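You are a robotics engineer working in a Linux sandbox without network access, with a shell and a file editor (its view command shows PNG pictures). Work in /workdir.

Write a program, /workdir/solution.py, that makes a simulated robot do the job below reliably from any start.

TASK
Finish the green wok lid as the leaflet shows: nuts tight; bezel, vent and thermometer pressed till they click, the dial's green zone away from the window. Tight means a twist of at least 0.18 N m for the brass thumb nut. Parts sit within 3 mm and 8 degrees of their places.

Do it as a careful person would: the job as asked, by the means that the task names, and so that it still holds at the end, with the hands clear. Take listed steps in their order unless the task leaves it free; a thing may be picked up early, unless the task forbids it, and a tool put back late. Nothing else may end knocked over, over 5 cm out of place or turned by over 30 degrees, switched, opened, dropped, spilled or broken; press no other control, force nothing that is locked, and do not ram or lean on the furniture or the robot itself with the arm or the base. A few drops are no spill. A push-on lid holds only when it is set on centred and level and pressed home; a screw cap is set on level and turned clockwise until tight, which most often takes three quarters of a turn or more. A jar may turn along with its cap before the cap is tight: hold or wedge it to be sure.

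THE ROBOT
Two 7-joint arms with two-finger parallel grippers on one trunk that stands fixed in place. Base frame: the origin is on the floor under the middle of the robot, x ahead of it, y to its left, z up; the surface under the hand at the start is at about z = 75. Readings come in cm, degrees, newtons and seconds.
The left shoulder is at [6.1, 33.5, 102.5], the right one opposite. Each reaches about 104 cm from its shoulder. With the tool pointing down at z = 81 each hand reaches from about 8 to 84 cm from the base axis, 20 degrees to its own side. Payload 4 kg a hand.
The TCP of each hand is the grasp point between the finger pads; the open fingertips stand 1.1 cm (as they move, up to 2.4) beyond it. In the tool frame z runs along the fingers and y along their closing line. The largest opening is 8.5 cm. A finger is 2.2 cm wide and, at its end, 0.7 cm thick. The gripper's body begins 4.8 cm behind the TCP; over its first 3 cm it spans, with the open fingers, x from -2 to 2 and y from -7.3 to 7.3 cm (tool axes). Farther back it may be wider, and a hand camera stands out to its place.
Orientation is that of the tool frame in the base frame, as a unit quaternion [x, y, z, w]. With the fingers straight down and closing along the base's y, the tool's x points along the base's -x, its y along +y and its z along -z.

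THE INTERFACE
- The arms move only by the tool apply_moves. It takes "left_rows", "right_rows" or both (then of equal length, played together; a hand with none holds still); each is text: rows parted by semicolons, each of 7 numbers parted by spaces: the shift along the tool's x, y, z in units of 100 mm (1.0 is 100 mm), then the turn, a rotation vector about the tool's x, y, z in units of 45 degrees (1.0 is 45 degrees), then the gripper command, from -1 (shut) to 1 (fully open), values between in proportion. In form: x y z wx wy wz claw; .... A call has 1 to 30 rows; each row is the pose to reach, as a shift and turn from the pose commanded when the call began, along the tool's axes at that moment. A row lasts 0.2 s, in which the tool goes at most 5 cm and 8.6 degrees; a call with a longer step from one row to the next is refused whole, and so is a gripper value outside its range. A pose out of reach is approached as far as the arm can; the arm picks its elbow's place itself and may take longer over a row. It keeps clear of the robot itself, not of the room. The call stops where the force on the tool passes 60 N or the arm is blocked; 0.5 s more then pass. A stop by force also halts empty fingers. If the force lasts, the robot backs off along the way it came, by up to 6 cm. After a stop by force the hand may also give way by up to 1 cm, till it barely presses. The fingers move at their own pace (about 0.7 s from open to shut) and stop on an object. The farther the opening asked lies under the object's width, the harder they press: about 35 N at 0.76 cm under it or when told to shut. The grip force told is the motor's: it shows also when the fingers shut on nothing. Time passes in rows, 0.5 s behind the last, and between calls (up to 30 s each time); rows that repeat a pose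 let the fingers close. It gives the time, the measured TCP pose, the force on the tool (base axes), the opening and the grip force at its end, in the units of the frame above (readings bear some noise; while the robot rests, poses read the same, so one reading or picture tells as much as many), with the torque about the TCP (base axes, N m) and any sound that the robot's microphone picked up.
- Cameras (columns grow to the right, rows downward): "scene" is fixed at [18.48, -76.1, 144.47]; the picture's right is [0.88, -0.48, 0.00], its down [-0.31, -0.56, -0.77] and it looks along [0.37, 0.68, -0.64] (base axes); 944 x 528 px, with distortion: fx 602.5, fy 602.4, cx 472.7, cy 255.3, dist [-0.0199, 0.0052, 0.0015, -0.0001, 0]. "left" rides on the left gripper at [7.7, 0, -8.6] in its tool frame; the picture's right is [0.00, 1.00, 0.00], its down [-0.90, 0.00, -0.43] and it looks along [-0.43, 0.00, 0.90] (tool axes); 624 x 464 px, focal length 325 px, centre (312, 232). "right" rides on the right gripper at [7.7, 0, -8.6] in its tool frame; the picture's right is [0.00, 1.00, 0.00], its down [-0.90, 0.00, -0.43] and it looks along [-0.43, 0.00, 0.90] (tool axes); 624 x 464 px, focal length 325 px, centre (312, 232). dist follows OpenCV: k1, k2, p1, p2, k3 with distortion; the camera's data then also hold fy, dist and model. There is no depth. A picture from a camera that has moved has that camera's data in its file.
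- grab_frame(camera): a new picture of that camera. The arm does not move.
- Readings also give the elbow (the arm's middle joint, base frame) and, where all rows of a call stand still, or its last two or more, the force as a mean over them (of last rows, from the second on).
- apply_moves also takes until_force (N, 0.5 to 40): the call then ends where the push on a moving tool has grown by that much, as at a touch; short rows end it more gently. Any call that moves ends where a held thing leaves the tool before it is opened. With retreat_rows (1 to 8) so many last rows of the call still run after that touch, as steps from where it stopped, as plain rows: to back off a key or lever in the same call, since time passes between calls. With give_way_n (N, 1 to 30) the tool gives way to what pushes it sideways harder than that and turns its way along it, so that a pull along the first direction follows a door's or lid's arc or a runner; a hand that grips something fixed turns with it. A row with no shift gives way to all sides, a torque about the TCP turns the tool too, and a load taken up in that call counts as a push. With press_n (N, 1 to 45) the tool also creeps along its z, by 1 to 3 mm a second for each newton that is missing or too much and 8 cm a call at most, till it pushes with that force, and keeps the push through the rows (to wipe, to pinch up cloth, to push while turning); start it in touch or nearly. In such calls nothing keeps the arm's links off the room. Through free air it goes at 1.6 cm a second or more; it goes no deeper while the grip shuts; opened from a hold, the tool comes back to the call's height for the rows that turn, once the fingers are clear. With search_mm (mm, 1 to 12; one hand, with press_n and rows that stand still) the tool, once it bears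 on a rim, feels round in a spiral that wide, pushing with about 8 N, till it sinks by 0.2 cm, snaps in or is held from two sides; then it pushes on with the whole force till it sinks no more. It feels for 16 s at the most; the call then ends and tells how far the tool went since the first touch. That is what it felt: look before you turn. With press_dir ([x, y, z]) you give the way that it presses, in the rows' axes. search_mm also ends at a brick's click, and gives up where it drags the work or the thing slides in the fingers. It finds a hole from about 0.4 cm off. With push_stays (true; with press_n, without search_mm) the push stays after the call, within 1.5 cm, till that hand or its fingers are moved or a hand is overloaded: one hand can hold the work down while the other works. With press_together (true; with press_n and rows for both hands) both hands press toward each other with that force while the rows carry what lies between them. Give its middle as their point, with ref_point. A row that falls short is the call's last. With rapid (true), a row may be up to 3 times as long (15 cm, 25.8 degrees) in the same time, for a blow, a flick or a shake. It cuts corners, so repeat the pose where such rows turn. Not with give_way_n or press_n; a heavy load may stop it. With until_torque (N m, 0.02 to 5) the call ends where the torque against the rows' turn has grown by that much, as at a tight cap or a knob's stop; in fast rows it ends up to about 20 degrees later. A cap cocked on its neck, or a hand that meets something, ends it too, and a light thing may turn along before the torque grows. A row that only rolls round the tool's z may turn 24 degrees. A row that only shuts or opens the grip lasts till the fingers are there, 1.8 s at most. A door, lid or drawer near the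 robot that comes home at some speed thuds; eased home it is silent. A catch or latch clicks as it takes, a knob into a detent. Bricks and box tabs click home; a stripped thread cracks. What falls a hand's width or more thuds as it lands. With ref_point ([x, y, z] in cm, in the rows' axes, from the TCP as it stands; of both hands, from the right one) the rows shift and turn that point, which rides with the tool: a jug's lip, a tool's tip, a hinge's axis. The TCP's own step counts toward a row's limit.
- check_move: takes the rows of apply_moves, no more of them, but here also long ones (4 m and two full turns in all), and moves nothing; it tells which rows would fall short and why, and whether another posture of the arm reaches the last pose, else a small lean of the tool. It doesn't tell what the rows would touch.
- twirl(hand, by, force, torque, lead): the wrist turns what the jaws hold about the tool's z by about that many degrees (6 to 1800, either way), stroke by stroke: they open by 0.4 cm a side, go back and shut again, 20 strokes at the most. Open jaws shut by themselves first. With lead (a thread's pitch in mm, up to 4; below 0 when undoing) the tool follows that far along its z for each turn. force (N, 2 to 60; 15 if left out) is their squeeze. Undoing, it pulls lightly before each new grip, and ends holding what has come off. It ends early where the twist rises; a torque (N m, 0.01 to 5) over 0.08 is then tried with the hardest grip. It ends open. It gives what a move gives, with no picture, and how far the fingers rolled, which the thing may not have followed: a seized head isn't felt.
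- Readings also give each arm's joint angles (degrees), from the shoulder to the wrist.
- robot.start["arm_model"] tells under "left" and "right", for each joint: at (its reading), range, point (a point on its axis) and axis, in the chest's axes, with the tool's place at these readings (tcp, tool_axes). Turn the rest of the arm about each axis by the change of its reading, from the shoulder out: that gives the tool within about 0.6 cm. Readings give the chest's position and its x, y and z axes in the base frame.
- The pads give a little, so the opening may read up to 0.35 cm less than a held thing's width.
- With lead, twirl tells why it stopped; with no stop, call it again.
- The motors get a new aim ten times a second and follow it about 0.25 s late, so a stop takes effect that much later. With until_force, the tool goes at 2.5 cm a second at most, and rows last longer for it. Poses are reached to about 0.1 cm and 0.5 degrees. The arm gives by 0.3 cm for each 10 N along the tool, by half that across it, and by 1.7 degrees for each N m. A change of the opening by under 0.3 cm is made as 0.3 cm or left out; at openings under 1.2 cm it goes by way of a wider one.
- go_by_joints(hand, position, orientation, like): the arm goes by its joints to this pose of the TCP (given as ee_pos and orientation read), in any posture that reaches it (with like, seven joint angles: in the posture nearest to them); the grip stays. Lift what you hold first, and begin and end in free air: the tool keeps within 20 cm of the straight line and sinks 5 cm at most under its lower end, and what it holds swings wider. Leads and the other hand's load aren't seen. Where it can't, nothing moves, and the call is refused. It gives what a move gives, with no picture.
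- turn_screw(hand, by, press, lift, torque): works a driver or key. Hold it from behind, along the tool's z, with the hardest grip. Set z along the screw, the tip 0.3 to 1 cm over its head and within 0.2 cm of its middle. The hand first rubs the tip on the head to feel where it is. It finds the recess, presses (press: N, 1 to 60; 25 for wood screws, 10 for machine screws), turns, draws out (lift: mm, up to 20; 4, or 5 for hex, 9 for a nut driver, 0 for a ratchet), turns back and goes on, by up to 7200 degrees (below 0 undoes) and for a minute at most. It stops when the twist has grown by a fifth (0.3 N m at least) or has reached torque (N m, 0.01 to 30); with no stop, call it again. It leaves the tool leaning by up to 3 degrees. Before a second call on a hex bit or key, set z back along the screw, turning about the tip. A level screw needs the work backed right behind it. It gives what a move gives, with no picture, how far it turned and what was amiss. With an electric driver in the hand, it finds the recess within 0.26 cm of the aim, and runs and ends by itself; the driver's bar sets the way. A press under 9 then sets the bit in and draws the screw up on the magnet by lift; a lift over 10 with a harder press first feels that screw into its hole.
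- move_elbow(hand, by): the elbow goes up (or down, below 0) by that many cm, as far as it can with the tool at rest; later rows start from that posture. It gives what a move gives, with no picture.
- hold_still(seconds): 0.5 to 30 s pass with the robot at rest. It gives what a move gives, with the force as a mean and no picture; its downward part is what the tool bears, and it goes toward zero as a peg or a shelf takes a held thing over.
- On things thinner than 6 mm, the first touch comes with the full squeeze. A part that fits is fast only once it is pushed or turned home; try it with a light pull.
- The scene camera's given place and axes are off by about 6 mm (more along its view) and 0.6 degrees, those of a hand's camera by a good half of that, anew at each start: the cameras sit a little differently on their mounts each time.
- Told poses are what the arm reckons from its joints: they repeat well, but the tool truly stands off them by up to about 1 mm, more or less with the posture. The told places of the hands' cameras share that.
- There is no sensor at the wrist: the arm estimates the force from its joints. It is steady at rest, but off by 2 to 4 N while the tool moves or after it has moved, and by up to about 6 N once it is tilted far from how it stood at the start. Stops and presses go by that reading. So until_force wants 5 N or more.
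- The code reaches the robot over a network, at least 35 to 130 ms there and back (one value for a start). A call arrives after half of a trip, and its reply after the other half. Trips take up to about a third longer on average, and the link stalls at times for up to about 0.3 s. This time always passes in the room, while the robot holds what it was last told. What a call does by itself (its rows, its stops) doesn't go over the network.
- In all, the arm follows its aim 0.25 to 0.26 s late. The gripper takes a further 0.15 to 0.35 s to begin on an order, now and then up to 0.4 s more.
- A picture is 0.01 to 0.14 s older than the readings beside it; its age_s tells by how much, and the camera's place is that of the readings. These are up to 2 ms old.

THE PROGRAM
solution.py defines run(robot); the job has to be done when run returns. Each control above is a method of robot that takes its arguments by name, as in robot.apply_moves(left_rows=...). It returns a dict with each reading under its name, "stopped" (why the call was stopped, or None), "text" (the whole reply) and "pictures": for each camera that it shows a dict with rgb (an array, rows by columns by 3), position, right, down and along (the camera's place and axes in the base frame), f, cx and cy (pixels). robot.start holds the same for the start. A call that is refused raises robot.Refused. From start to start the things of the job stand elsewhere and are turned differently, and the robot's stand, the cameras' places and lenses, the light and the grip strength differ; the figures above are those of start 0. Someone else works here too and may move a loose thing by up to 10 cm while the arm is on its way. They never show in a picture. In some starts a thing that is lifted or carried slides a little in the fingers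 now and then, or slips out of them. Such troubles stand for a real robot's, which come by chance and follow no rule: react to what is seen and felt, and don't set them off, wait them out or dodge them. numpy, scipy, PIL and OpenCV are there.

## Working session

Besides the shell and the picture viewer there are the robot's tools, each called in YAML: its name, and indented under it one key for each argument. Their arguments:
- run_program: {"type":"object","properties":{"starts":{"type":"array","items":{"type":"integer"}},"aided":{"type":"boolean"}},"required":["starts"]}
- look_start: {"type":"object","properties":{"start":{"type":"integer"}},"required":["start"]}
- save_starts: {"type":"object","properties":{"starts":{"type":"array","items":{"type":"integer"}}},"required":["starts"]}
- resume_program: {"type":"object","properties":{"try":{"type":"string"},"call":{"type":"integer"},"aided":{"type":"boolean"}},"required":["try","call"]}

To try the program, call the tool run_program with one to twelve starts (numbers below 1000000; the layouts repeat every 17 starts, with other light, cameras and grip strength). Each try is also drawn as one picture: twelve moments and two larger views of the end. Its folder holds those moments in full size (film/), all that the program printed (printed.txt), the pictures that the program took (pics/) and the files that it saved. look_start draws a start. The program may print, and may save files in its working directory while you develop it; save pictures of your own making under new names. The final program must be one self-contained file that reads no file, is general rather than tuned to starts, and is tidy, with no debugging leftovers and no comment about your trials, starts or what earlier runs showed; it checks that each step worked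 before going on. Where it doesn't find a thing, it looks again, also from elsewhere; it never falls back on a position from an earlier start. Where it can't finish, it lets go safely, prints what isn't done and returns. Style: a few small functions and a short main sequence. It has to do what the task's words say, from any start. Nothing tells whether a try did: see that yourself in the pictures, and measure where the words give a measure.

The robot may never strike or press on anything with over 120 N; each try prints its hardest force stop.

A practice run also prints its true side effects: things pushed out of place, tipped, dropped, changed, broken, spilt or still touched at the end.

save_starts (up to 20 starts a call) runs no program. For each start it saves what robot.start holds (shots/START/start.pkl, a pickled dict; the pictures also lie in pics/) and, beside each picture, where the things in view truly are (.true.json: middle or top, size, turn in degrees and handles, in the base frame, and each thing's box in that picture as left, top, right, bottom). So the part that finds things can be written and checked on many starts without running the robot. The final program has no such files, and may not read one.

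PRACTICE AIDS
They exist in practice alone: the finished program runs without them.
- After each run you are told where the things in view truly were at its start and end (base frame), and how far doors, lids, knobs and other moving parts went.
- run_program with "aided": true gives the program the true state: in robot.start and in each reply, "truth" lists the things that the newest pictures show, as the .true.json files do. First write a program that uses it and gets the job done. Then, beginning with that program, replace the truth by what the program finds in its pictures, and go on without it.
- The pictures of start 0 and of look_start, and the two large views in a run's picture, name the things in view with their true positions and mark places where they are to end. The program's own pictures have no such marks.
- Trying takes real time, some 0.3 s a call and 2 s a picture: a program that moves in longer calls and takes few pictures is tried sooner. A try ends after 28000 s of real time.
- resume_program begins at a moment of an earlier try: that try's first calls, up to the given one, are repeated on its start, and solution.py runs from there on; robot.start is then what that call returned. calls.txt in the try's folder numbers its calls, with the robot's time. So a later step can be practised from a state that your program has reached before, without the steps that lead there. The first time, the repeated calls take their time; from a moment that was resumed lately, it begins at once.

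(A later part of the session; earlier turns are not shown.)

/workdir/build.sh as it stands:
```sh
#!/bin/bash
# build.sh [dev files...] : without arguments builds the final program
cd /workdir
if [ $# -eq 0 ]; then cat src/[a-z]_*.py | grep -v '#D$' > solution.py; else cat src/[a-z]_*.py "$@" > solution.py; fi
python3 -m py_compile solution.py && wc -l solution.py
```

```bash
cd /workdir; ./build.sh; awk 'length>120' solution.py; grep -n "note(\|fmt(\|open(" solution.py; cat src/a_geom.py src/b_shapes.py
```

```text
1686 solution.py
"""Assembles the green wok lid in the order of its leaflet.

Parts are found by colour and then measured by fitting their outlines to the hand cameras' pictures. Each one is
gripped, measured again in the fingers, set on its place by sight and feel, and checked before the next is fetched.
Lengths are in cm, angles in degrees, poses are 4 x 4 matrices in the base frame.
"""
import contextlib
import functools
import itertools
from dataclasses import dataclass, replace

import cv2
import numpy as np
from scipy.spatial.transform import Rotation

UP = np.array([0.0, 0.0, 1.0])
TABLE = 75.0


class Setback(Exception):
    """A step did not work out; it may be tried again."""


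# ---------------------------------------------------------------- geometry

def turn(axis, degrees):
    return Rotation.from_rotvec(np.radians(degrees) * unit(np.asarray(axis, float))).as_matrix()


def pose(position=(0, 0, 0), axes=None):
    result = np.eye(4)
    result[:3, 3] = position
    if axes is not None:
        result[:3, :3] = axes
    return result


def shifted(start, by):
    return pose(by) @ start


def inverse(transform):
    return np.linalg.inv(transform)


def apply(transform, points):
    return np.asarray(points, float) @ transform[:3, :3].T + transform[:3, 3]


def unit(vectors):
    return vectors / np.maximum(np.linalg.norm(vectors, axis=-1, keepdims=True), 1e-9)


def angle_between(a, b):
    return np.degrees(np.arccos(np.clip(np.sum(unit(a) * unit(b), axis=-1), -1, 1)))


def tilt(transform):
    return angle_between(transform[..., :3, 2], UP)


def heading(vector):
    return np.degrees(np.arctan2(vector[1], vector[0]))


def wrapped(degrees):
    return (degrees + 180) % 360 - 180


def distance(a, b):
    """Level distance between two poses."""
    return np.linalg.norm(a[:2, 3] - b[:2, 3])


def levelled(transform):
    """The pose with its z turned straight up by the shortest way."""
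    axis = transform[:3, 2]
    hinge = np.cross(axis, UP) if np.hypot(*axis[:2]) > 1e-6 else transform[:3, 0]
    return pose(transform[:3, 3], turn(hinge, angle_between(axis, UP)) @ transform[:3, :3])


def tool_axes(yaw, pitch=0.0):
    """Fingers down; yaw 180 has the camera ahead, and a positive pitch leans the fingertips toward the camera."""
    return turn(UP, yaw) @ np.diag([-1.0, 1.0, -1.0]) @ turn([0, 1, 0], pitch)


def tool_yaw(tool):
    return heading(tool[:3, 1]) - 90


# ---------------------------------------------------------------- shapes

def ring_edges(centre, radius, count, contrast=0):
    """Rows of point, tangent and contrast (1: brighter inside, -1: darker inside, 0: either) round a level circle."""
    a = np.linspace(0, 2 * np.pi, count, endpoint=False)
    out = np.c_[np.cos(a), np.sin(a), np.zeros(count)]
    return np.c_[centre + radius * out, np.cross(UP, out), np.full(count, contrast)]


def line_edges(a, b, count, contrast=0):
    return np.c_[np.linspace(a, b, count), np.tile(np.subtract(b, a), (count, 1)), np.full(count, contrast)]


def moved_edges(transform, edges):
    return np.c_[apply(transform, edges[:, :3]), edges[:, 3:6] @ transform[:3, :3].T, edges[:, 6]]


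class Solid:
    """A profile of (radius, height) points swept round the z axis, or round a rectangular core for a long part."""
    CELL = 0.02

    def __init__(self, profile, core=(0, 0), marks=None, crisp=True):
        self.profile, self.core, self.crisp = np.array(profile, float), np.array(core, float), crisp
        self.marks = np.zeros((0, 7)) if marks is None else marks
        self.radius, self.height = self.profile.max(axis=0)
        self.span = np.linalg.norm(self.core) + self.radius
        self.members = [(self, np.zeros(3))]
        self.long = bool(self.core.any())
        self.sides = np.roll(self.profile, -1, axis=0) - self.profile
        self.normals = unit(self.sides[:, ::-1] * [1, -1])
        self.section = np.zeros((int(self.height / self.CELL) + 3, int(self.radius / self.CELL) + 3), np.uint8)
        cv2.fillPoly(self.section, [np.round(self.profile / self.CELL + [0, 1]).astype(np.int32)], 1)
        self.out = ring_edges(0, 1, int(np.clip(20 * self.radius, 16, 80)))[:, :3]
        self.spine = np.sign(np.round(self.out, 6)) * np.append(self.core, 0)
        for out in (1, 0, 0), (0, 1, 0), (-1, 0, 0), (0, -1, 0):
            flank = np.cross(UP, out) * np.append(self.core, 0)
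            flank = np.linspace(-flank, flank, int(3 * np.linalg.norm(flank)) + 2)[1:-1] + out * np.append(self.core, 0)
            self.spine, self.out = np.vstack([self.spine, flank]), np.vstack([self.out, np.tile(out, (len(flank), 1))])
        self.rings = self.spine + self.profile[:, :1, None] * self.out + self.profile[:, 1:, None] * UP
        self.points = self.rings.reshape(-1, 3)
        self.middle = UP * self.CELL * np.average(np.arange(len(self.section)) - 1, weights=self.section.sum(axis=1))

    def contains(self, points):
        radius = np.linalg.norm(np.maximum(np.abs(points[..., :2]) - self.core, 0), axis=-1)
        rows = np.clip(np.round(points[..., 2] / self.CELL + 1), 0, self.section.shape[0] - 1).astype(int)
        columns = np.minimum(np.round(radius / self.CELL), self.section.shape[1] - 1).astype(int)
        return self.section[rows, columns] > 0

    def hides(self, points, eye):
        rays = unit(eye - points) + 1e-9
        half = self.core + self.radius
        near, far = np.sort([(np.r_[-half, 0] - points) / rays, (np.r_[half, self.height] - points) / rays], axis=0)
        enter, leave = np.maximum(near.max(axis=1), 0.07), far.min(axis=1)
        hidden = enter < leave
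        steps = enter[hidden, None] + (leave - enter)[hidden, None] * np.linspace(0, 1, 24) ** 1.5
        hidden[hidden] = self.contains(points[hidden, None] + rays[hidden, None] * steps[..., None]).any(axis=1)
        return hidden

    def edges(self, eye):
        """The creases, outlines and marks that are seen from a point."""
        if not self.crisp:
            return self.marks
        faces = self.normals[:, :1, None] * self.out + self.normals[:, 1:, None] * UP
        before = np.roll(faces, 1, axis=0)
        seen, seen_before = [np.sum(f * (eye - self.rings), axis=2) > 0 for f in (faces, before)]
        crease = np.sum(faces * before, axis=2) < 0.88
        keep = ((seen != seen_before) | (seen & crease)) & (self.profile[:, :1] > 0)
        tangents = np.broadcast_to(np.cross(UP, self.out), self.rings.shape)
        found = [np.c_[self.rings[keep], tangents[keep], unit(faces + before)[keep]]]
        for corner, side, (out, up) in zip(self.profile, self.sides, self.normals):
            graze = (out * corner[0] - up * (eye[2] - corner[1])) / max(out * np.hypot(*eye[:2]), 1e-9)
            if abs(graze) < 0.97 and out > 0 and np.hypot(*side) > 0.2 and not self.long:
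                along = corner + np.linspace(0.1, 0.9, int(np.hypot(*side) * 4) + 1)[:, None] * side
                for a in np.radians(heading(eye)) + np.array([1, -1]) * np.arccos(graze):
                    plane = np.array([[np.cos(a), np.sin(a), 0], UP])
                    found.append(np.c_[along @ plane, np.tile(np.r_[side @ plane, [out, up] @ plane], (len(along), 1))])
        found = np.vstack(found)
        found = found[~self.hides(found[:, :3] + 0.04 * found[:, 6:], eye)]
        marks = self.marks if eye[2] > self.height else self.marks[:0]
        return np.vstack([np.c_[found[:, :6], np.zeros(len(found))], marks])


class Group:
    """Solids that stand together, each as a pair of shape and place."""

    def __init__(self, *members):
        self.members = [(solid, np.array(at, float)) for solid, at in members]

    def hides(self, points, eye):
        return np.any([solid.hides(points - at, eye - at) for solid, at in self.members], axis=0)

    def edges(self, eye):
        found = [moved_edges(pose(at), solid.edges(eye - at)) for solid, at in self.members]
        owner = np.repeat(np.arange(len(found)), [len(edges) for edges in found])
        found = np.vstack(found)
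        hidden = [solid.hides(found[:, :3] + 0.03 * UP - at, eye - at) & (owner != index)
                  for index, (solid, at) in enumerate(self.members)]
        return found[~np.any(hidden, axis=0)]


def block(length, width, height, corner=0.02):
    return Solid([(0, 0), (corner, 0), (corner, height), (0, height)], (length / 2 - corner, width / 2 - corner))


def tube(inner, outer, height):
    return Solid([(inner, 0), (outer, 0), (outer, height), (inner, height)])


def stud_holes(radius, height):
    return np.vstack([ring_edges([x, 0, height], radius, 24, -1) for x in (-STUD_X, STUD_X)])


def dial_marks(height):
    """The hub and the outlines of the three zones; the green one lies toward +y."""
    arcs = np.vstack([ring_edges([0, 0, height], 1.02, 48, 1), ring_edges([0, 0, height], 1.51, 60, -1)])
    arcs = arcs[arcs[:, 1] > -0.45 * np.hypot(arcs[:, 0], arcs[:, 1])]
    border = line_edges((1.1, 0, height), (1.43, 0, height), 5)
    borders = [moved_edges(pose(axes=turn(UP, angle)), border) for angle in (-30, 50, 130, 210)]
    return np.vstack([arcs, ring_edges([0, 0, height], 0.2, 12, -1), *borders])


STUD_X, LID_TOP, STUD_TOP, STAND_TOP = 5.2, 4.5, 11.0, 1.2
WINDOW, VENT, DIAL_HOLE, STUDS = (0, -5.6), (-4, 5.8), (3.6, 5.6), [(-STUD_X, 0), (STUD_X, 0)]
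DOME_MARKS = np.vstack([ring_edges([0, 0, LID_TOP], 9.5, 90), ring_edges([*VENT, LID_TOP], 0.8, 28, -1),
                        ring_edges([*DIAL_HOLE, LID_TOP], 0.35, 16, -1), ring_edges([*WINDOW, LID_TOP], 1.78, 36)])
DOME = Solid([(0, 0), (13.85, 0), (13.85, 0.4), (13.1, 0.5), (12.6, 2.2), (11.3, 3.7), (9.5, 4.5), (0, 4.5)],
             marks=DOME_MARKS, crisp=False)
STUD = Solid([(0, 0), (0.3, 0), (0.3, 6.38), (0.2, 6.5), (0, 6.5)])
SHAPES = {
    'lid': Group((DOME, (0, 0, 0)), (tube(2.48, 2.66, 0.7), (*WINDOW, LID_TOP)),
                 *[(STUD, (*at, LID_TOP)) for at in STUDS]),
    'board': Group((block(23, 14.9, 0.8), (0, 0, 0)), (block(13.9, 2.2, 1), (-3.47, 3.8, 0.8)),
                   (tube(0.42, 0.8, 1.1), (0.52, -3.95, 0.8)), (tube(0.42, 0.8, 2.4), (7.55, -3.8, 0.8))),
    'stand': Group(*[(block(1.6, 5.6, STAND_TOP), (x, 0, -STAND_TOP)) for x in (-3, 3)]),
    'leaflet': Group((block(4, 42.5, 0.1), (0, 0, 0)),
                     *[(block(1.5, 43, 1.75 * (x + 1.5)), (x - 1.3, 0, 0)) for x in np.arange(0, 16, 1.5)]),
    'seal': Solid([(1.8, 0), (2.22, 0), (2.3, 0.08), (2.3, 0.42), (2.22, 0.5), (1.8, 0.5)]),
    'pane': Solid([(0, 0), (2.3, 0), (2.3, 0.5), (0, 0.5)]),
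    'bezel': Solid([(2.68, 0), (3, 0), (3, 1), (2.8, 1.2), (1.85, 1.2), (1.85, 0.9), (2.68, 0.9)]),
    'thermometer': Solid([(0, 0), (0.1, 0), (0.3, 0.4), (0.3, 2.4), (2, 2.4), (1.98, 3.53), (1.8, 3.6), (0, 3.6)],
                         marks=dial_marks(3.6)),
    'grommet': Solid([(0.38, 0), (0.65, 0), (0.78, 0.15), (0.78, 0.6), (1.2, 0.6), (1.2, 1.5),
                      (0.48, 1.5), (0.38, 1.4)]),
    'valve': Solid([(0, 0), (0.23, 0), (0.33, 0.12), (0.33, 0.8), (1.2, 0.8), (1.2, 1.65), (0.8, 1.9), (0, 2)]),
    'washer': Solid([(0.33, 0.1), (0.42, 0), (1.29, 0), (1.29, 0.8), (0.42, 0.8), (0.33, 0.7)]),
    'shield': Solid([(0, 0), (1.4, 0), (1.4, 0.3), (0, 0.3)], (5.6, 0.3), stud_holes(0.36, 0.3)),
    'post': Solid([(0.33, 0), (1.35, 0), (1.35, 0.5), (0.9, 1.05), (0.9, 2.8), (0.44, 2.8), (0.33, 2.7)]),
    'bar': Solid([(0, 0), (1.3, 0), (1.3, 1.6), (0, 1.6)], (5.6, 0.1), stud_holes(0.36, 1.6)),
    'nut': Solid([(0.32, 0), (0.9, 0), (0.9, 0.34), (1.25, 0.34), (1.25, 1.34), (0.32, 1.34)]),
}


FAINT, RECOGNISED, SURE = 0.8, 0.9, 1.15    # scores of a find


@dataclass(eq=False)
class Thing:
    """Something on the table, with how well the pictures bear it out."""
    name: str
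    where: np.ndarray
    score: float = 0.0
    shape: object = None
    sure: bool = False

    def __post_init__(self):
        self.shape = self.shape or SHAPES[self.name]

    @property
    def middle(self):
        return apply(self.where, self.shape.middle)

    @property
    def camouflaged(self):
        """Polished parts that stand on edge mirror the table, and so show little of their own colour."""
        return self.name in ('bezel', 'thermometer') and 70 < tilt(self.where) < 110

    def bears_out(self, expected):
        return self.score > RECOGNISED - 0.35 * (self.camouflaged and expected.camouflaged)

    def covers(self, point):
        x, y, z = np.abs(np.r_[(point - self.middle)[:2], 0] @ self.where[:3, :3])
        return np.linalg.norm(np.maximum([x, y] - self.shape.core, 0)) < self.shape.radius and z < self.shape.height


@dataclass
class Kind:
    """How a part is told and handled."""
    colour: str
    grip_height: float        # the middle of the band that the fingers take
    rests: tuple = (0,)       # the tilts at which it can lie
    drop: float = 0.0         # it may be let go this far above its place
    locks: bool = False       # it has to click or be screwed tight
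    lean: float = 30.0        # the most that the tool may lean as it sets the part
    proud: float = 0.3        # lowered into its opening, it may still stand this far above its place
    squash: float = 0.0       # its radius looks this much smaller between the fingers
    wall: float = 0.0         # a soft ring is taken by its wall, which holds the fingers this far apart


KINDS = {
    'seal': Kind('orange', 0.25, drop=0.8, wall=0.85),
    'pane': Kind('glass', 0.25, drop=0.5, squash=0.02),
    'bezel': Kind('white', 0.5, (0, 90, 180), locks=True),
    'thermometer': Kind('dial', 2.95, (0, 52, 90, 180), locks=True, lean=55, proud=1.4),
    'grommet': Kind('black', 1.05, (0, 47, 90, 180), locks=True, lean=55, squash=0.03),
    'valve': Kind('red', 1.22, (0, 40, 90, 180), locks=True, lean=55, squash=0.04),
    'washer': Kind('white', 0.4, (0, 90), drop=0.8, squash=0.07),
    'shield': Kind('white', 0.0, drop=1.8),
    'post': Kind('black', 2.1, (0, 100, 180), drop=0.5),
    'bar': Kind('beech', 0.8, (0, 90), drop=0.5),
    'nut': Kind('brass', 0.8, (0, 90, 180), locks=True, lean=0, proud=0.8),
}


@dataclass(eq=False)
class Step:
    """A part's place on the lid, and the height at which it first meets what receives it."""
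    name: str
    spot: tuple
    seat: float
    entry: float

    @property
    def depth(self):
        return self.entry - self.seat

    def on(self, lid):
        return lid.where @ pose([*self.spot, self.seat])


STEPS = [Step('seal', WINDOW, 4.5, 5.2), Step('pane', WINDOW, 5.0, 5.2), Step('bezel', WINDOW, 4.6, 5.2),
         Step('thermometer', DIAL_HOLE, 2.1, 4.5), Step('grommet', VENT, 3.9, 4.5), Step('valve', VENT, 4.6, 5.4),
         *[Step('washer', stud, 4.5, STUD_TOP) for stud in STUDS], Step('shield', (0, 0), 5.3, STUD_TOP),
         *[Step('post', stud, 5.6, STUD_TOP) for stud in STUDS], Step('bar', (0, 0), 8.4, STUD_TOP),
         *[Step('nut', stud, 10.0, STUD_TOP) for stud in STUDS]]
```

```bash
cd /workdir; cat src/c_camera.py src/g_sight.py
```

```text
# ---------------------------------------------------------------- the gripper and its camera

MOUNT = pose([7.7, 0, -8.6], turn([0, 1, 0], -25.5) @ turn(UP, 90))
PAD_LENGTH, PAD_HALF_WIDTH, FULL_OPENING = 3.74, 1.1, 8.5
BARELY_MET, WELL_MET = 0.28, 0.42    # shares of a shape's edges that a fit finds in the pictures


def fingertip(opening):
    """How far the fingertips stand beyond the TCP."""
    return np.interp(opening, [0, 2.44, 3.44, 4.64, 6.04, 7.3, 8.52], [2.4, 2.39, 2.32, 2.17, 1.88, 1.54, 1.1])


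def lowest_edge(opening, pitch):
    """In the frame of a tool that leans so far, an upright frame at the fingertips' lowest edge."""
    return pose([-0.7 * np.sign(pitch), 0, fingertip(opening)], tool_axes(0, pitch).T)


def finger_thickness(behind_tip):
    return np.interp(behind_tip, [0.6, 1.5, 3.7, 4.6, 7.0], [0.7, 1.45, 1.9, 3.1, 4.0])


def pad_edges(opening):
    """The edges of the finger pads and of the bright strips on their flanks, in the tool frame."""
    x, y, tip = PAD_HALF_WIDTH, opening / 2, fingertip(opening)
    inner, outer, root = y + 0.146, y + 0.66, tip - PAD_LENGTH
    one = np.vstack([line_edges((x, inner, tip - 0.6), (x, inner, root + 0.1), 14, 1),
                     line_edges((x, outer, root + 0.1), (x, outer, tip - 0.6), 14, 1),
                     line_edges((x, inner + 0.08, root), (x, outer - 0.08, root), 5, 1),
                     line_edges((-x, y, tip - 0.6), (-x, y, root + 0.3), 12),
                     line_edges((-0.55, y, tip), (0.55, y, tip), 6),
                     line_edges((0.88, y + 0.1, tip - 0.03), (0.88, outer - 0.1, tip - 0.03), 4)])
    return np.vstack([one, one * [1, -1, 1, 1, -1, 1, -1]])


class View:
    """A picture of a hand camera, with the pose of its tool, the opening of its fingers and what they hold."""

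    def __init__(self, picture, tool, mount, opening, held=()):
        self.rgb = cv2.GaussianBlur(picture['rgb'].astype(np.float32), (0, 0), 0.6)
        self.focal, self.centre = picture['f'], np.array([picture['cx'], picture['cy']])
        self.tool, self.mount, self.opening, self.held = tool, mount, opening, held
        self.camera = tool @ mount
        self.eye, self.axes = self.camera[:3, 3], self.camera[:3, :3]

    def project(self, points):
        local = (points - self.eye) @ self.axes
        return self.centre + self.focal * local[..., :2] / np.maximum(local[..., 2:], 0.1)

    def shows(self, points):
        """Which points lie in the picture and are not behind a finger."""
        pixels = self.project(points)
        shown = np.all((pixels > 3) & (pixels < np.array(self.rgb.shape[1::-1]) - 4), axis=-1)
        eye = self.mount[:3, 3]
        rays = apply(inverse(self.tool), points[shown]) - eye
        planes = np.array([2.0, 1.5, 1.15, 0.6, 0, -0.6, -1.15])
        share = (planes - eye[0]) / np.minimum(rays[..., :1], -1e-6)
        behind_tip = fingertip(self.opening) - (eye[2] + share * rays[..., 2:])
        aside = np.abs(eye[1] + share * rays[..., 1:2]) - self.opening / 2
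        blocked = (share < 1) & (behind_tip > np.where(planes > 1.2, PAD_LENGTH, -0.1))
        blocked &= (aside > np.where(share > 0.9, 0.15, -0.08)) & (aside < finger_thickness(behind_tip) + 0.1)
        shown[shown] = ~blocked.any(axis=-1)
        return shown

    def tints(self):
        """How light, how red and how blue each pixel is, on log scales on which the table's wood is zero."""
        hue, saturation, value = cv2.split(cv2.cvtColor(self.rgb / 255, cv2.COLOR_RGB2HSV))
        wood = (abs(hue - 37) < 15) & (abs(saturation - 0.39) < 0.21) & (value > 0.3)
        table = np.median(self.rgb[wood], axis=0) if wood.mean() > 0.02 else np.float32([156, 134, 103])
        red, green, blue = cv2.split(np.log((self.rgb + 2) / (table + 2)))
        return cv2.merge([green, red - green, blue - green])

    def sample(self, image, pixels):
        pixels = pixels.astype(np.float32)
        return cv2.remap(image, pixels[..., 0], pixels[..., 1], cv2.INTER_CUBIC, borderMode=cv2.BORDER_REPLICATE)

    def trace(self, edges):
        """The pixels of edge points, and the edges' normals there."""
        pixels = self.project(edges[:, :3])
        along = unit(self.project(edges[:, :3] + 0.01 * unit(edges[:, 3:6])) - pixels)
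        return pixels, along[:, ::-1] * [1, -1]

    def steps_across(self, edges, reach):
        """For each edge point the offset in pixels to the clearest step nearby, its strength, and the normal."""
        pixels, normals = self.trace(edges)
        offsets = np.arange(-reach - 1, reach + 1.01, 0.5)
        colours = self.sample(self.rgb, pixels[:, None] + normals[:, None] * offsets[:, None])
        change, offsets = colours[:, 2:] - colours[:, :-2], offsets[1:-1]
        signed = np.maximum(0, 1.7 * edges[:, 6:] * change.mean(axis=2))
        strength = np.where(edges[:, 6:] == 0, np.linalg.norm(change, axis=2), signed)
        left, middle, right = strength[:, :-2], strength[:, 1:-1], strength[:, 2:]
        peaks = np.where((middle >= left) & (middle >= right), middle, 0)
        best = np.argmax(peaks * np.exp(-(offsets[1:-1] / reach) ** 2), axis=1)
        left, middle, right = (a[np.arange(len(best)), best] for a in (left, peaks, right))
        fine = np.clip(0.25 * (left - right) / np.minimum(left - 2 * middle + right, -1e-6), -0.5, 0.5)
        return offsets[1:-1][best] + fine, middle, normals


def unhidden(points, view, others):
    """Which points show in a view, past the other things."""
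    seen = view.shows(points)
    for other in (*others, *view.held):
        back = inverse(other.where)
        seen[seen] = ~other.shape.hides(apply(back, points[seen] + 0.05 * UP), apply(back, view.eye))
    return seen


def visible_edges(shape, where, view, others=()):
    edges = moved_edges(where, shape.edges(apply(inverse(where), view.eye)))
    return edges[unhidden(edges[:, :3], view, others)]


def fit(shape, guess, views, slack, reaches=(4, 3, 2, 2), basis=np.eye(3), start=None, others=()):
    """Lays a shape's edges on those of the pictures. Gives its pose and the share of its edges that were met.

    slack holds how far the pose may be off the guess: three shifts and three turns, along the basis' axes.
    """
    where = guess if start is None else start
    spread = np.kron(np.eye(2), basis) * np.r_[slack[:3], np.radians(slack[3:])]
    prior = np.linalg.inv(spread @ spread.T)
    met = 0.0
    for reach in reaches:
        pivot = where[:3, 3]
        gone = np.r_[pivot - guess[:3, 3], Rotation.from_matrix(where[:3, :3] @ guess[:3, :3].T).as_rotvec()]
        normal_matrix, pull, hits = prior.copy(), -prior @ gone, []
        for view in views:
            edges = visible_edges(shape, where, view, others)
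            if len(edges) < 8:
                continue
            offsets, strength, normals = view.steps_across(edges, reach)
            local = (edges[:, :3] - view.eye) @ view.axes
            depth = local[:, 2:]
            slope = np.c_[normals, -np.sum(normals * local[:, :2] / depth, axis=1)] * view.focal / depth @ view.axes.T
            jacobian = np.c_[slope, np.cross(edges[:, :3] - pivot, slope)]
            clear = strength ** 2 / (strength ** 2 + 12.0 ** 2)
            weights = clear / (1 + (offsets / (0.3 * reach)) ** 2)
            normal_matrix += jacobian.T @ (jacobian * weights[:, None])
            pull += jacobian.T @ (weights * offsets)
            hits.append(clear * np.exp(-offsets ** 2))
        if not hits:
            return where, 0.0
        step = np.linalg.solve(normal_matrix, pull)
        where = pose(pivot + step[:3], Rotation.from_rotvec(step[3:]).as_matrix() @ where[:3, :3])
        met = np.concatenate(hits).mean()
    return where, met


def fit_from_round_about(shape, guess, views, slack, others=()):
    """Fits a large shape from the guess and from round it, and from farther off if it is met badly."""
    fits = []
    for radius, count in (0, 1), (0.5, 6), (1, 12):
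        for by in ring_edges(0, radius, count)[:, :3]:
            fits.append(fit(shape, shifted(guess, by), views, slack, (8, 6, 4, 3, 2, 2), others=others))
        if radius and best_met(fits)[1] > WELL_MET:
            break
    return best_met(fits)


def best_met(fits):
    return max(fits, key=lambda found: found[1])


class Pads:
    def __init__(self, opening):
        self.lines = pad_edges(opening)

    def edges(self, eye):
        return self.lines


def calibrate(picture, opening):
    """How the camera really sits on the tool, from the fingers in its picture; and how well they were met."""
    view, pads = View(picture, pose(), MOUNT, opening), Pads(opening)
    view.shows = lambda points: np.ones(len(points), bool)
    soft = cv2.GaussianBlur(view.rgb[..., 2], (0, 0), 1.5)
    shifts = np.array(list(itertools.product(np.arange(-1.3, 1.31, 0.1), repeat=3)))
    pixels, normals = view.project(pads.lines[:, :3] + shifts[:, None]), view.trace(pads.lines)[1]
    change = view.sample(soft, pixels + normals / 2) - view.sample(soft, pixels - normals / 2)
    score = np.minimum(np.where(pads.lines[:, 6] == 0, np.abs(change), pads.lines[:, 6] * change), 6).mean(axis=1)
    tool, met = fit(pads, pose(), [view], [0.5] * 3 + [0.3] * 3, (4, 3, 2, 2, 2), start=pose(shifts[score.argmax()]))
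    return inverse(tool) @ MOUNT, met



# ---------------------------------------------------------------- finding things

def ramp(values, none, full):
    return np.clip((values - none) / (full - none), 0, 1)


COLOURS = {
    'orange': lambda light, red, blue: ramp(red + 0.2 * blue, 0.1, 0.2) * ramp(blue, -0.1, -0.25),
    'red': lambda light, red, blue: ramp(red, 0.3, 0.55) * ramp(blue, -0.3, -0.1),
    'brass': lambda light, red, blue: (ramp(blue - 0.4 * np.maximum(light, 0), -0.15, -0.35)
                                       * ramp(red + 0.2 * blue, 0.16, 0.08)),
    'beech': lambda light, red, blue: ramp(0.6 * light + 3 * red - 0.3 * blue, -0.02, 0.3) * ramp(red, 0.3, 0.2),
    'pine': lambda light, red, blue: ramp(light + 2 * red, -0.15, 0.3) * ramp(red, -0.1, -0.05),
    'glass': lambda light, red, blue: ramp(red, -0.13, -0.2) * ramp(red, -0.5, -0.36) * ramp(light, -0.3, -0.1),
    'white': lambda light, red, blue: (ramp(blue, 0.08, 0.18) * ramp(abs(red + 0.13), 0.12, 0.06)
                                       * ramp(light, -0.55, -0.25)),
    'dial': lambda light, red, blue: (ramp(np.maximum(blue, 0.4 * abs(red) * (light > 0.1)), 0.08, 0.18)
                                      * ramp(light + np.maximum(red, 0), -0.6, -0.25)),
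    'black': lambda light, red, blue: (ramp(blue - 0.35 * light, 0.22, 0.38) * ramp(abs(red + 0.08), 0.35, 0.2)
                                       * ramp(light, 0, -0.2)),
    'print': lambda light, red, blue: ramp(np.maximum(blue, -red), 0.08, 0.16),
    'green': lambda light, red, blue: ramp(red, -0.2, -0.4),
}


def level_grid(middle, half, cell):
    """Points on a level plane; rows run along x and columns along y."""
    xs, ys = [np.arange(-round(h / cell), round(h / cell) + 1) * cell for h in np.broadcast_to(half, 2)]
    return np.stack(np.meshgrid(xs, ys, 0.0, indexing='ij'), axis=-1)[:, :, 0] + middle


def colour_map(view, colour, grid, others=()):
    """At each point: 0.5 where the view shows the colour, -0.5 where it shows another, 0 where it shows nothing."""
    seen = unhidden(grid, view, others)
    likeness = COLOURS[colour](*cv2.split(view.sample(view.tints, view.project(grid))))
    return (likeness - 0.5) * seen, seen


def outline(shape, where, grid, eye):
    """Which points of a grid the shape covers or lies behind, as seen from a point."""
    beyond = (grid + 12 * unit(grid - eye)).reshape(-1, 3)
    return shape.hides(apply(inverse(where), beyond), apply(inverse(where), eye)).reshape(grid.shape[:2])


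def contrast(colours, seen, inside, rim=3):
    """For each shift of an outline, how much more of the colour lies inside it than close round it."""
    disc = cv2.getStructuringElement(cv2.MORPH_ELLIPSE, (2 * rim + 1,) * 2)
    around = cv2.dilate(inside.astype(np.uint8), disc) > inside

    def mean(mask):
        total, count = [cv2.filter2D(np.float32(image), -1, np.float32(mask), borderType=cv2.BORDER_CONSTANT)
                        for image in (colours, seen)]
        return total / np.maximum(count, 0.7 * mask.sum() + 1)

    return mean(inside) - mean(around)


def likely_spots(solid, colour, views, ground, headings=(0,), cell=0.25, count=8):
    """The points and headings at which the colour makes a patch like the solid's top, the likeliest first."""
    grid = level_grid([62, 0, 0], (36, 58), cell)
    grid[..., 2] = ground.under(grid)[..., 0] + solid.middle[2]
    colours, seen = np.sum([colour_map(view, colour, grid) for view in views], axis=0)
    patch = level_grid(solid.middle, solid.span + 5 * cell, cell)
    outlines = [outline(solid, pose(axes=turn(UP, angle)), patch, 500 * UP) for angle in headings]
    scores = np.array([contrast(colours / np.maximum(seen, 1), seen > 0, inside) for inside in outlines])
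    best, spots = scores.max(axis=0), []
    while len(spots) < count and best.max() > 0.2:
        at = np.unravel_index(best.argmax(), best.shape)
        spots.append((grid[at], headings[scores[:, at[0], at[1]].argmax()]))
        best[np.linalg.norm((grid - grid[at])[..., :2], axis=-1) < solid.span] = 0
    return spots


def nearest_views(views, solid, where, others=(), count=3):
    """The views that show the most of a solid, from near and from above."""
    points = apply(where, solid.points[::7] + (solid.middle - solid.points[::7]) * 0.1)
    shares = [unhidden(points + 0.5 * UP, view, others).mean() for view in views]
    worth = [share ** 3 / np.sum((view.eye - where[:3, 3]) ** 2) for share, view in zip(shares, views)]
    return [views[i] for i in np.argsort(worth)[::-1][:count] if shares[i] > 0.4 and worth[i] > 0.3 * max(worth)]


class Surroundings:
    """What some views show of a part's colour round a point."""

    def __init__(self, name, point, views, others):
        self.name, self.shape, self.views = name, SHAPES[name], views
        self.cell = np.clip(self.shape.span / 14, 0.1, 0.2)
        self.grid = level_grid(point, np.hypot(self.shape.span, self.shape.height / 2) + 1.7, self.cell)
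        self.maps = [colour_map(view, KINDS[name].colour, self.grid, others) for view in views]
        self.offsets = self.grid - point

    def match(self, where, reach=1.2):
        """The part at this pose, moved level by as far as the reach to where its colour fits best."""
        scores = np.mean([contrast(*colours, outline(self.shape, where, self.grid, view.eye))
                          for colours, view in zip(self.maps, self.views)], axis=0)
        scores[np.linalg.norm(self.offsets, axis=-1) > reach] = -1
        at = np.unravel_index(scores.argmax(), scores.shape)
        return Thing(self.name, shifted(where, self.offsets[at]), scores[at])


def resting(shape, axes, point, ground, overhang=0.45):
    """The pose in which the shape lies with its middle over the point. Its rim may touch what stands beside it."""
    where = pose(point - axes @ shape.middle, axes)
    points, core = apply(where, shape.points), np.append(shape.core, 0)
    inward = (apply(where, np.clip(shape.points, -core, core) + shape.middle) - points) * [1, 1, 0]
    points += unit(inward) * np.minimum(np.linalg.norm(inward, axis=1, keepdims=True), overhang)
    return shifted(where, (ground.under(points)[:, 0] - points[:, 2]).max() * UP)


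def dial_turned(where, views):
    """The thermometer's pose, turned about its axis so that its y points at the green zone if a view shows that."""
    ring = apply(where, ring_edges([0, 0, SHAPES['thermometer'].height], 1.26, 120)[:, :3])
    views = [view for view in views if angle_between(view.eye - ring.mean(axis=0), where[:3, 2]) < 75]
    if not views:
        return where
    tints = np.mean([view.sample(view.tints, view.project(ring)[None])[0] for view in views], axis=0)
    zones = np.zeros((120, 3))
    zones[-10:], zones[:17], zones[17:43], zones[43:70] = (0, 1, 0), (0, 1, 0), (0, -1, -1), (0, -0.5, 1)
    scores = [np.sum(np.roll(zones - zones.mean(axis=0), shift, axis=0) * tints) for shift in range(120)]
    return where @ pose(axes=turn(UP, 3 * np.argmax(scores)))


def ways_to_lie(shape, where, ground):
    """The pose set down on the ground and, where that is uneven, also tipped as far as it would go."""
    middle, axes = apply(where, shape.middle), where[:3, :3]
    ways = [resting(shape, axes, middle, ground)]
    if np.ptp(ground.under(apply(where, shape.points))[:, 0]) > 0.1:
        tips = [turn(turn(UP, a)[0], by) for a in range(0, 360, 15) for by in range(0, 31, 3)]
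        tipped = min((resting(shape, tip @ axes, middle, ground, 0) for tip in tips),
                     key=lambda at: apply(at, shape.middle)[2])
        if angle_between(tipped[:3, 2], axes[:, 2]) > 4:
            ways.append(tipped)
    return ways


def refined(where, near, others, loose=False):
    """The part, fitted from this pose to the edges in the views and scored by edges and colour."""
    if near.name == 'thermometer':
        where = dial_turned(where, near.views)
    scale = max(view.focal / np.linalg.norm(view.eye - where[:3, 3]) for view in near.views)
    reaches = np.maximum(np.array([0.35, 0.25, 0.15, 0.1, 0]) * scale, 2).round()
    spin = 6 if near.shape.long or near.name == 'thermometer' or 35 < tilt(where) < 145 else 0.1
    slack = [0.4, 0.4, 0.1, 1, 1, spin] if loose else [0.4, 0.4, 0.02, 0.1, 0.1, spin]
    where, met = fit(near.shape, where, near.views, slack, reaches, others=others)
    return Thing(near.name, where, met + near.match(where, 0).score)


def best_reading(name, point, angle, views, ground, others):
    """Of the ways in which a part may be lying at about this point, the one that the views bear out best."""
    shape, kind = SHAPES[name], KINDS[name]
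    views = nearest_views(views, shape, pose(point - shape.middle, turn(UP, angle)), others)
    near, found = Surroundings(name, point, views, others), []
    for rest, lift in itertools.product(kind.rests if views else (), (0, STAND_TOP * UP) if name == 'shield' else (0,)):
        angles = angle + np.array([-4, 0, 4]) if shape.long else range(0, 360, 20 if rest % 180 else 360)
        poses = [shifted(resting(shape, turn(UP, a) @ turn([1, 0, 0], rest), point, ground), lift) for a in angles]
        for match in sorted(map(near.match, poses), key=lambda part: -part.score)[:1 if shape.long else 3]:
            for tipped, where in enumerate(ways_to_lie(shape, match.where, ground) if match.score > 0.2 else ()):
                found.append(refined(shifted(where, lift), near, others, tipped))
                found[-1].score -= 0.05 * bool(rest % 180)
    best = max(found, key=lambda part: part.score, default=Thing(name, pose(point)))
    rival = max((part.score for part in found if abs(tilt(part.where) - tilt(best.where)) > 30), default=0)
    on_lid = ground.under(point)[0] > TABLE + 3
    return replace(best, sure=best.score > max(rival + 0.12, SURE) and not on_lid)


def propped(part, views, ground, others):
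    """The part as it would lie with one side on something else, tipped as the views bear out best."""
    near = Surroundings(part.name, part.middle, views, others)
    tips = [turn(part.where[:3, :3] @ turn(UP, angle)[0], by) for angle in range(0, 360, 45) for by in (10, 22)]
    poses = [near.match(resting(part.shape, tip @ part.where[:3, :3], part.middle, ground)).where for tip in tips]
    best = max((refined(where, near, others, loose=True) for where in poses), key=lambda found: found.score)
    return replace(best, score=best.score - 0.15)


def find_parts(name, views, ground, others):
    shape = SHAPES[name]
    spots = likely_spots(shape, KINDS[name].colour, views, ground, range(0, 180, 10 if shape.long else 180))
    return [best_reading(name, *spot, views, ground, others) for spot in spots]


def find_patch(name, colour, views, headings):
    """A large thing, placed where its first solid makes the best patch of its colour."""
    spots = likely_spots(SHAPES[name].members[0][0], colour, views, Relief([]), headings, count=1)
    if not spots:
        raise Setback(f'the {name} is not to be seen')
    return Thing(name, pose([*spots[0][0][:2], TABLE], turn(UP, spots[0][1])))


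def fitted_all_round(thing, shape, views, angles, likely=()):
    """The thing, fitted to the views from the one of these turns about the vertical that suits them best."""
    points = apply(thing.where, shape.members[0][0].points[::5])
    views = sorted(views, key=lambda view: -view.shows(points).mean())[:3]
    slack = [1, 1, 0.005, 0.02, 0.02, 6]
    turned = [thing.where @ pose(axes=turn(UP, angle)) for angle in angles]
    rough = sorted((fit(shape, where, views[:2], slack, (10, 8, 6, 4)) for where in turned), key=lambda pair: -pair[1])
    fits = [fit(shape, where @ pose(axes=turn(UP, angle)), views, slack, (6, 5, 4, 3, 2, 2))
            for angle in (0, -3, 3) for where, _ in rough[:5]]
    for guess in *likely, *[where for where, _ in fits[:5]]:
        if best_met(fits)[1] < WELL_MET:
            fits.append(fit_from_round_about(shape, guess, views, slack))
    return Thing(thing.name, *best_met(fits), shape)
```

```bash
cd /workdir; python3 - <<'E'
L=open('solution.py').read().split('\n')
for i,l in enumerate(L):
    if l.startswith(('# ---','def ','class ','@')) and not L[i-1].startswith('@'):
        n=0
        while L[i-1-n]=='': n+=1
        want=1 if L[i-1-n].startswith('# ---') else 2
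        if n!=want: print(i+1,n,l)
    if l!=l.rstrip(): print('trail',i+1)
print(repr(L[-2:]))
E
python3 -m pyflakes solution.py 2>&1 | head; python3 - <<'E'
import ast,re
s=open('/workdir/solution.py').read(); t=ast.parse(s)
names=[n.name for n in ast.walk(t) if isinstance(n,(ast.FunctionDef,ast.ClassDef))]+[x.id for n in t.body if isinstance(n,ast.Assign) for tg in n.targets for x in ast.walk(tg) if isinstance(x,ast.Name)]
print([n for n in names if len(re.findall(r'\b'+n+r'\b',s))<2])
E
```

```text
326 1 # ---------------------------------------------------------------- the gripper and its camera
510 3 # ---------------------------------------------------------------- room for the hand
["    print('Not done: ' + ', '.join(bench.wanted) if bench.wanted else 'The lid is finished.')", '']
python3.13: No module named pyflakes
['__post_init__']
```

```bash
cd /workdir; python3 - <<'E'
s=open('src/c_camera.py').read(); open('src/c_camera.py','w').write('\n'+s.rstrip('\n')+'\n')
E
./build.sh; sed -n 320,329p solution.py; sed -n 505,513p solution.py
```

```text
1686 solution.py
STEPS = [Step('seal', WINDOW, 4.5, 5.2), Step('pane', WINDOW, 5.0, 5.2), Step('bezel', WINDOW, 4.6, 5.2),
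         Step('thermometer', DIAL_HOLE, 2.1, 4.5), Step('grommet', VENT, 3.9, 4.5), Step('valve', VENT, 4.6, 5.4),
         *[Step('washer', stud, 4.5, STUD_TOP) for stud in STUDS], Step('shield', (0, 0), 5.3, STUD_TOP),
         *[Step('post', stud, 5.6, STUD_TOP) for stud in STUDS], Step('bar', (0, 0), 8.4, STUD_TOP),
         *[Step('nut', stud, 10.0, STUD_TOP) for stud in STUDS]]


# ---------------------------------------------------------------- the gripper and its camera

MOUNT = pose([7.7, 0, -8.6], turn([0, 1, 0], -25.5) @ turn(UP, 90))
    score = np.minimum(np.where(pads.lines[:, 6] == 0, np.abs(change), pads.lines[:, 6] * change), 6).mean(axis=1)
    tool, met = fit(pads, pose(), [view], [0.5] * 3 + [0.3] * 3, (4, 3, 2, 2, 2), start=pose(shifts[score.argmax()]))
    return inverse(tool) @ MOUNT, met


# ---------------------------------------------------------------- room for the hand

def box_points(low, high, step):
    grid = np.stack(np.meshgrid(*[np.linspace(a, b, int((b - a) / step) + 2) for a, b in zip(low, high)]), -1)
```

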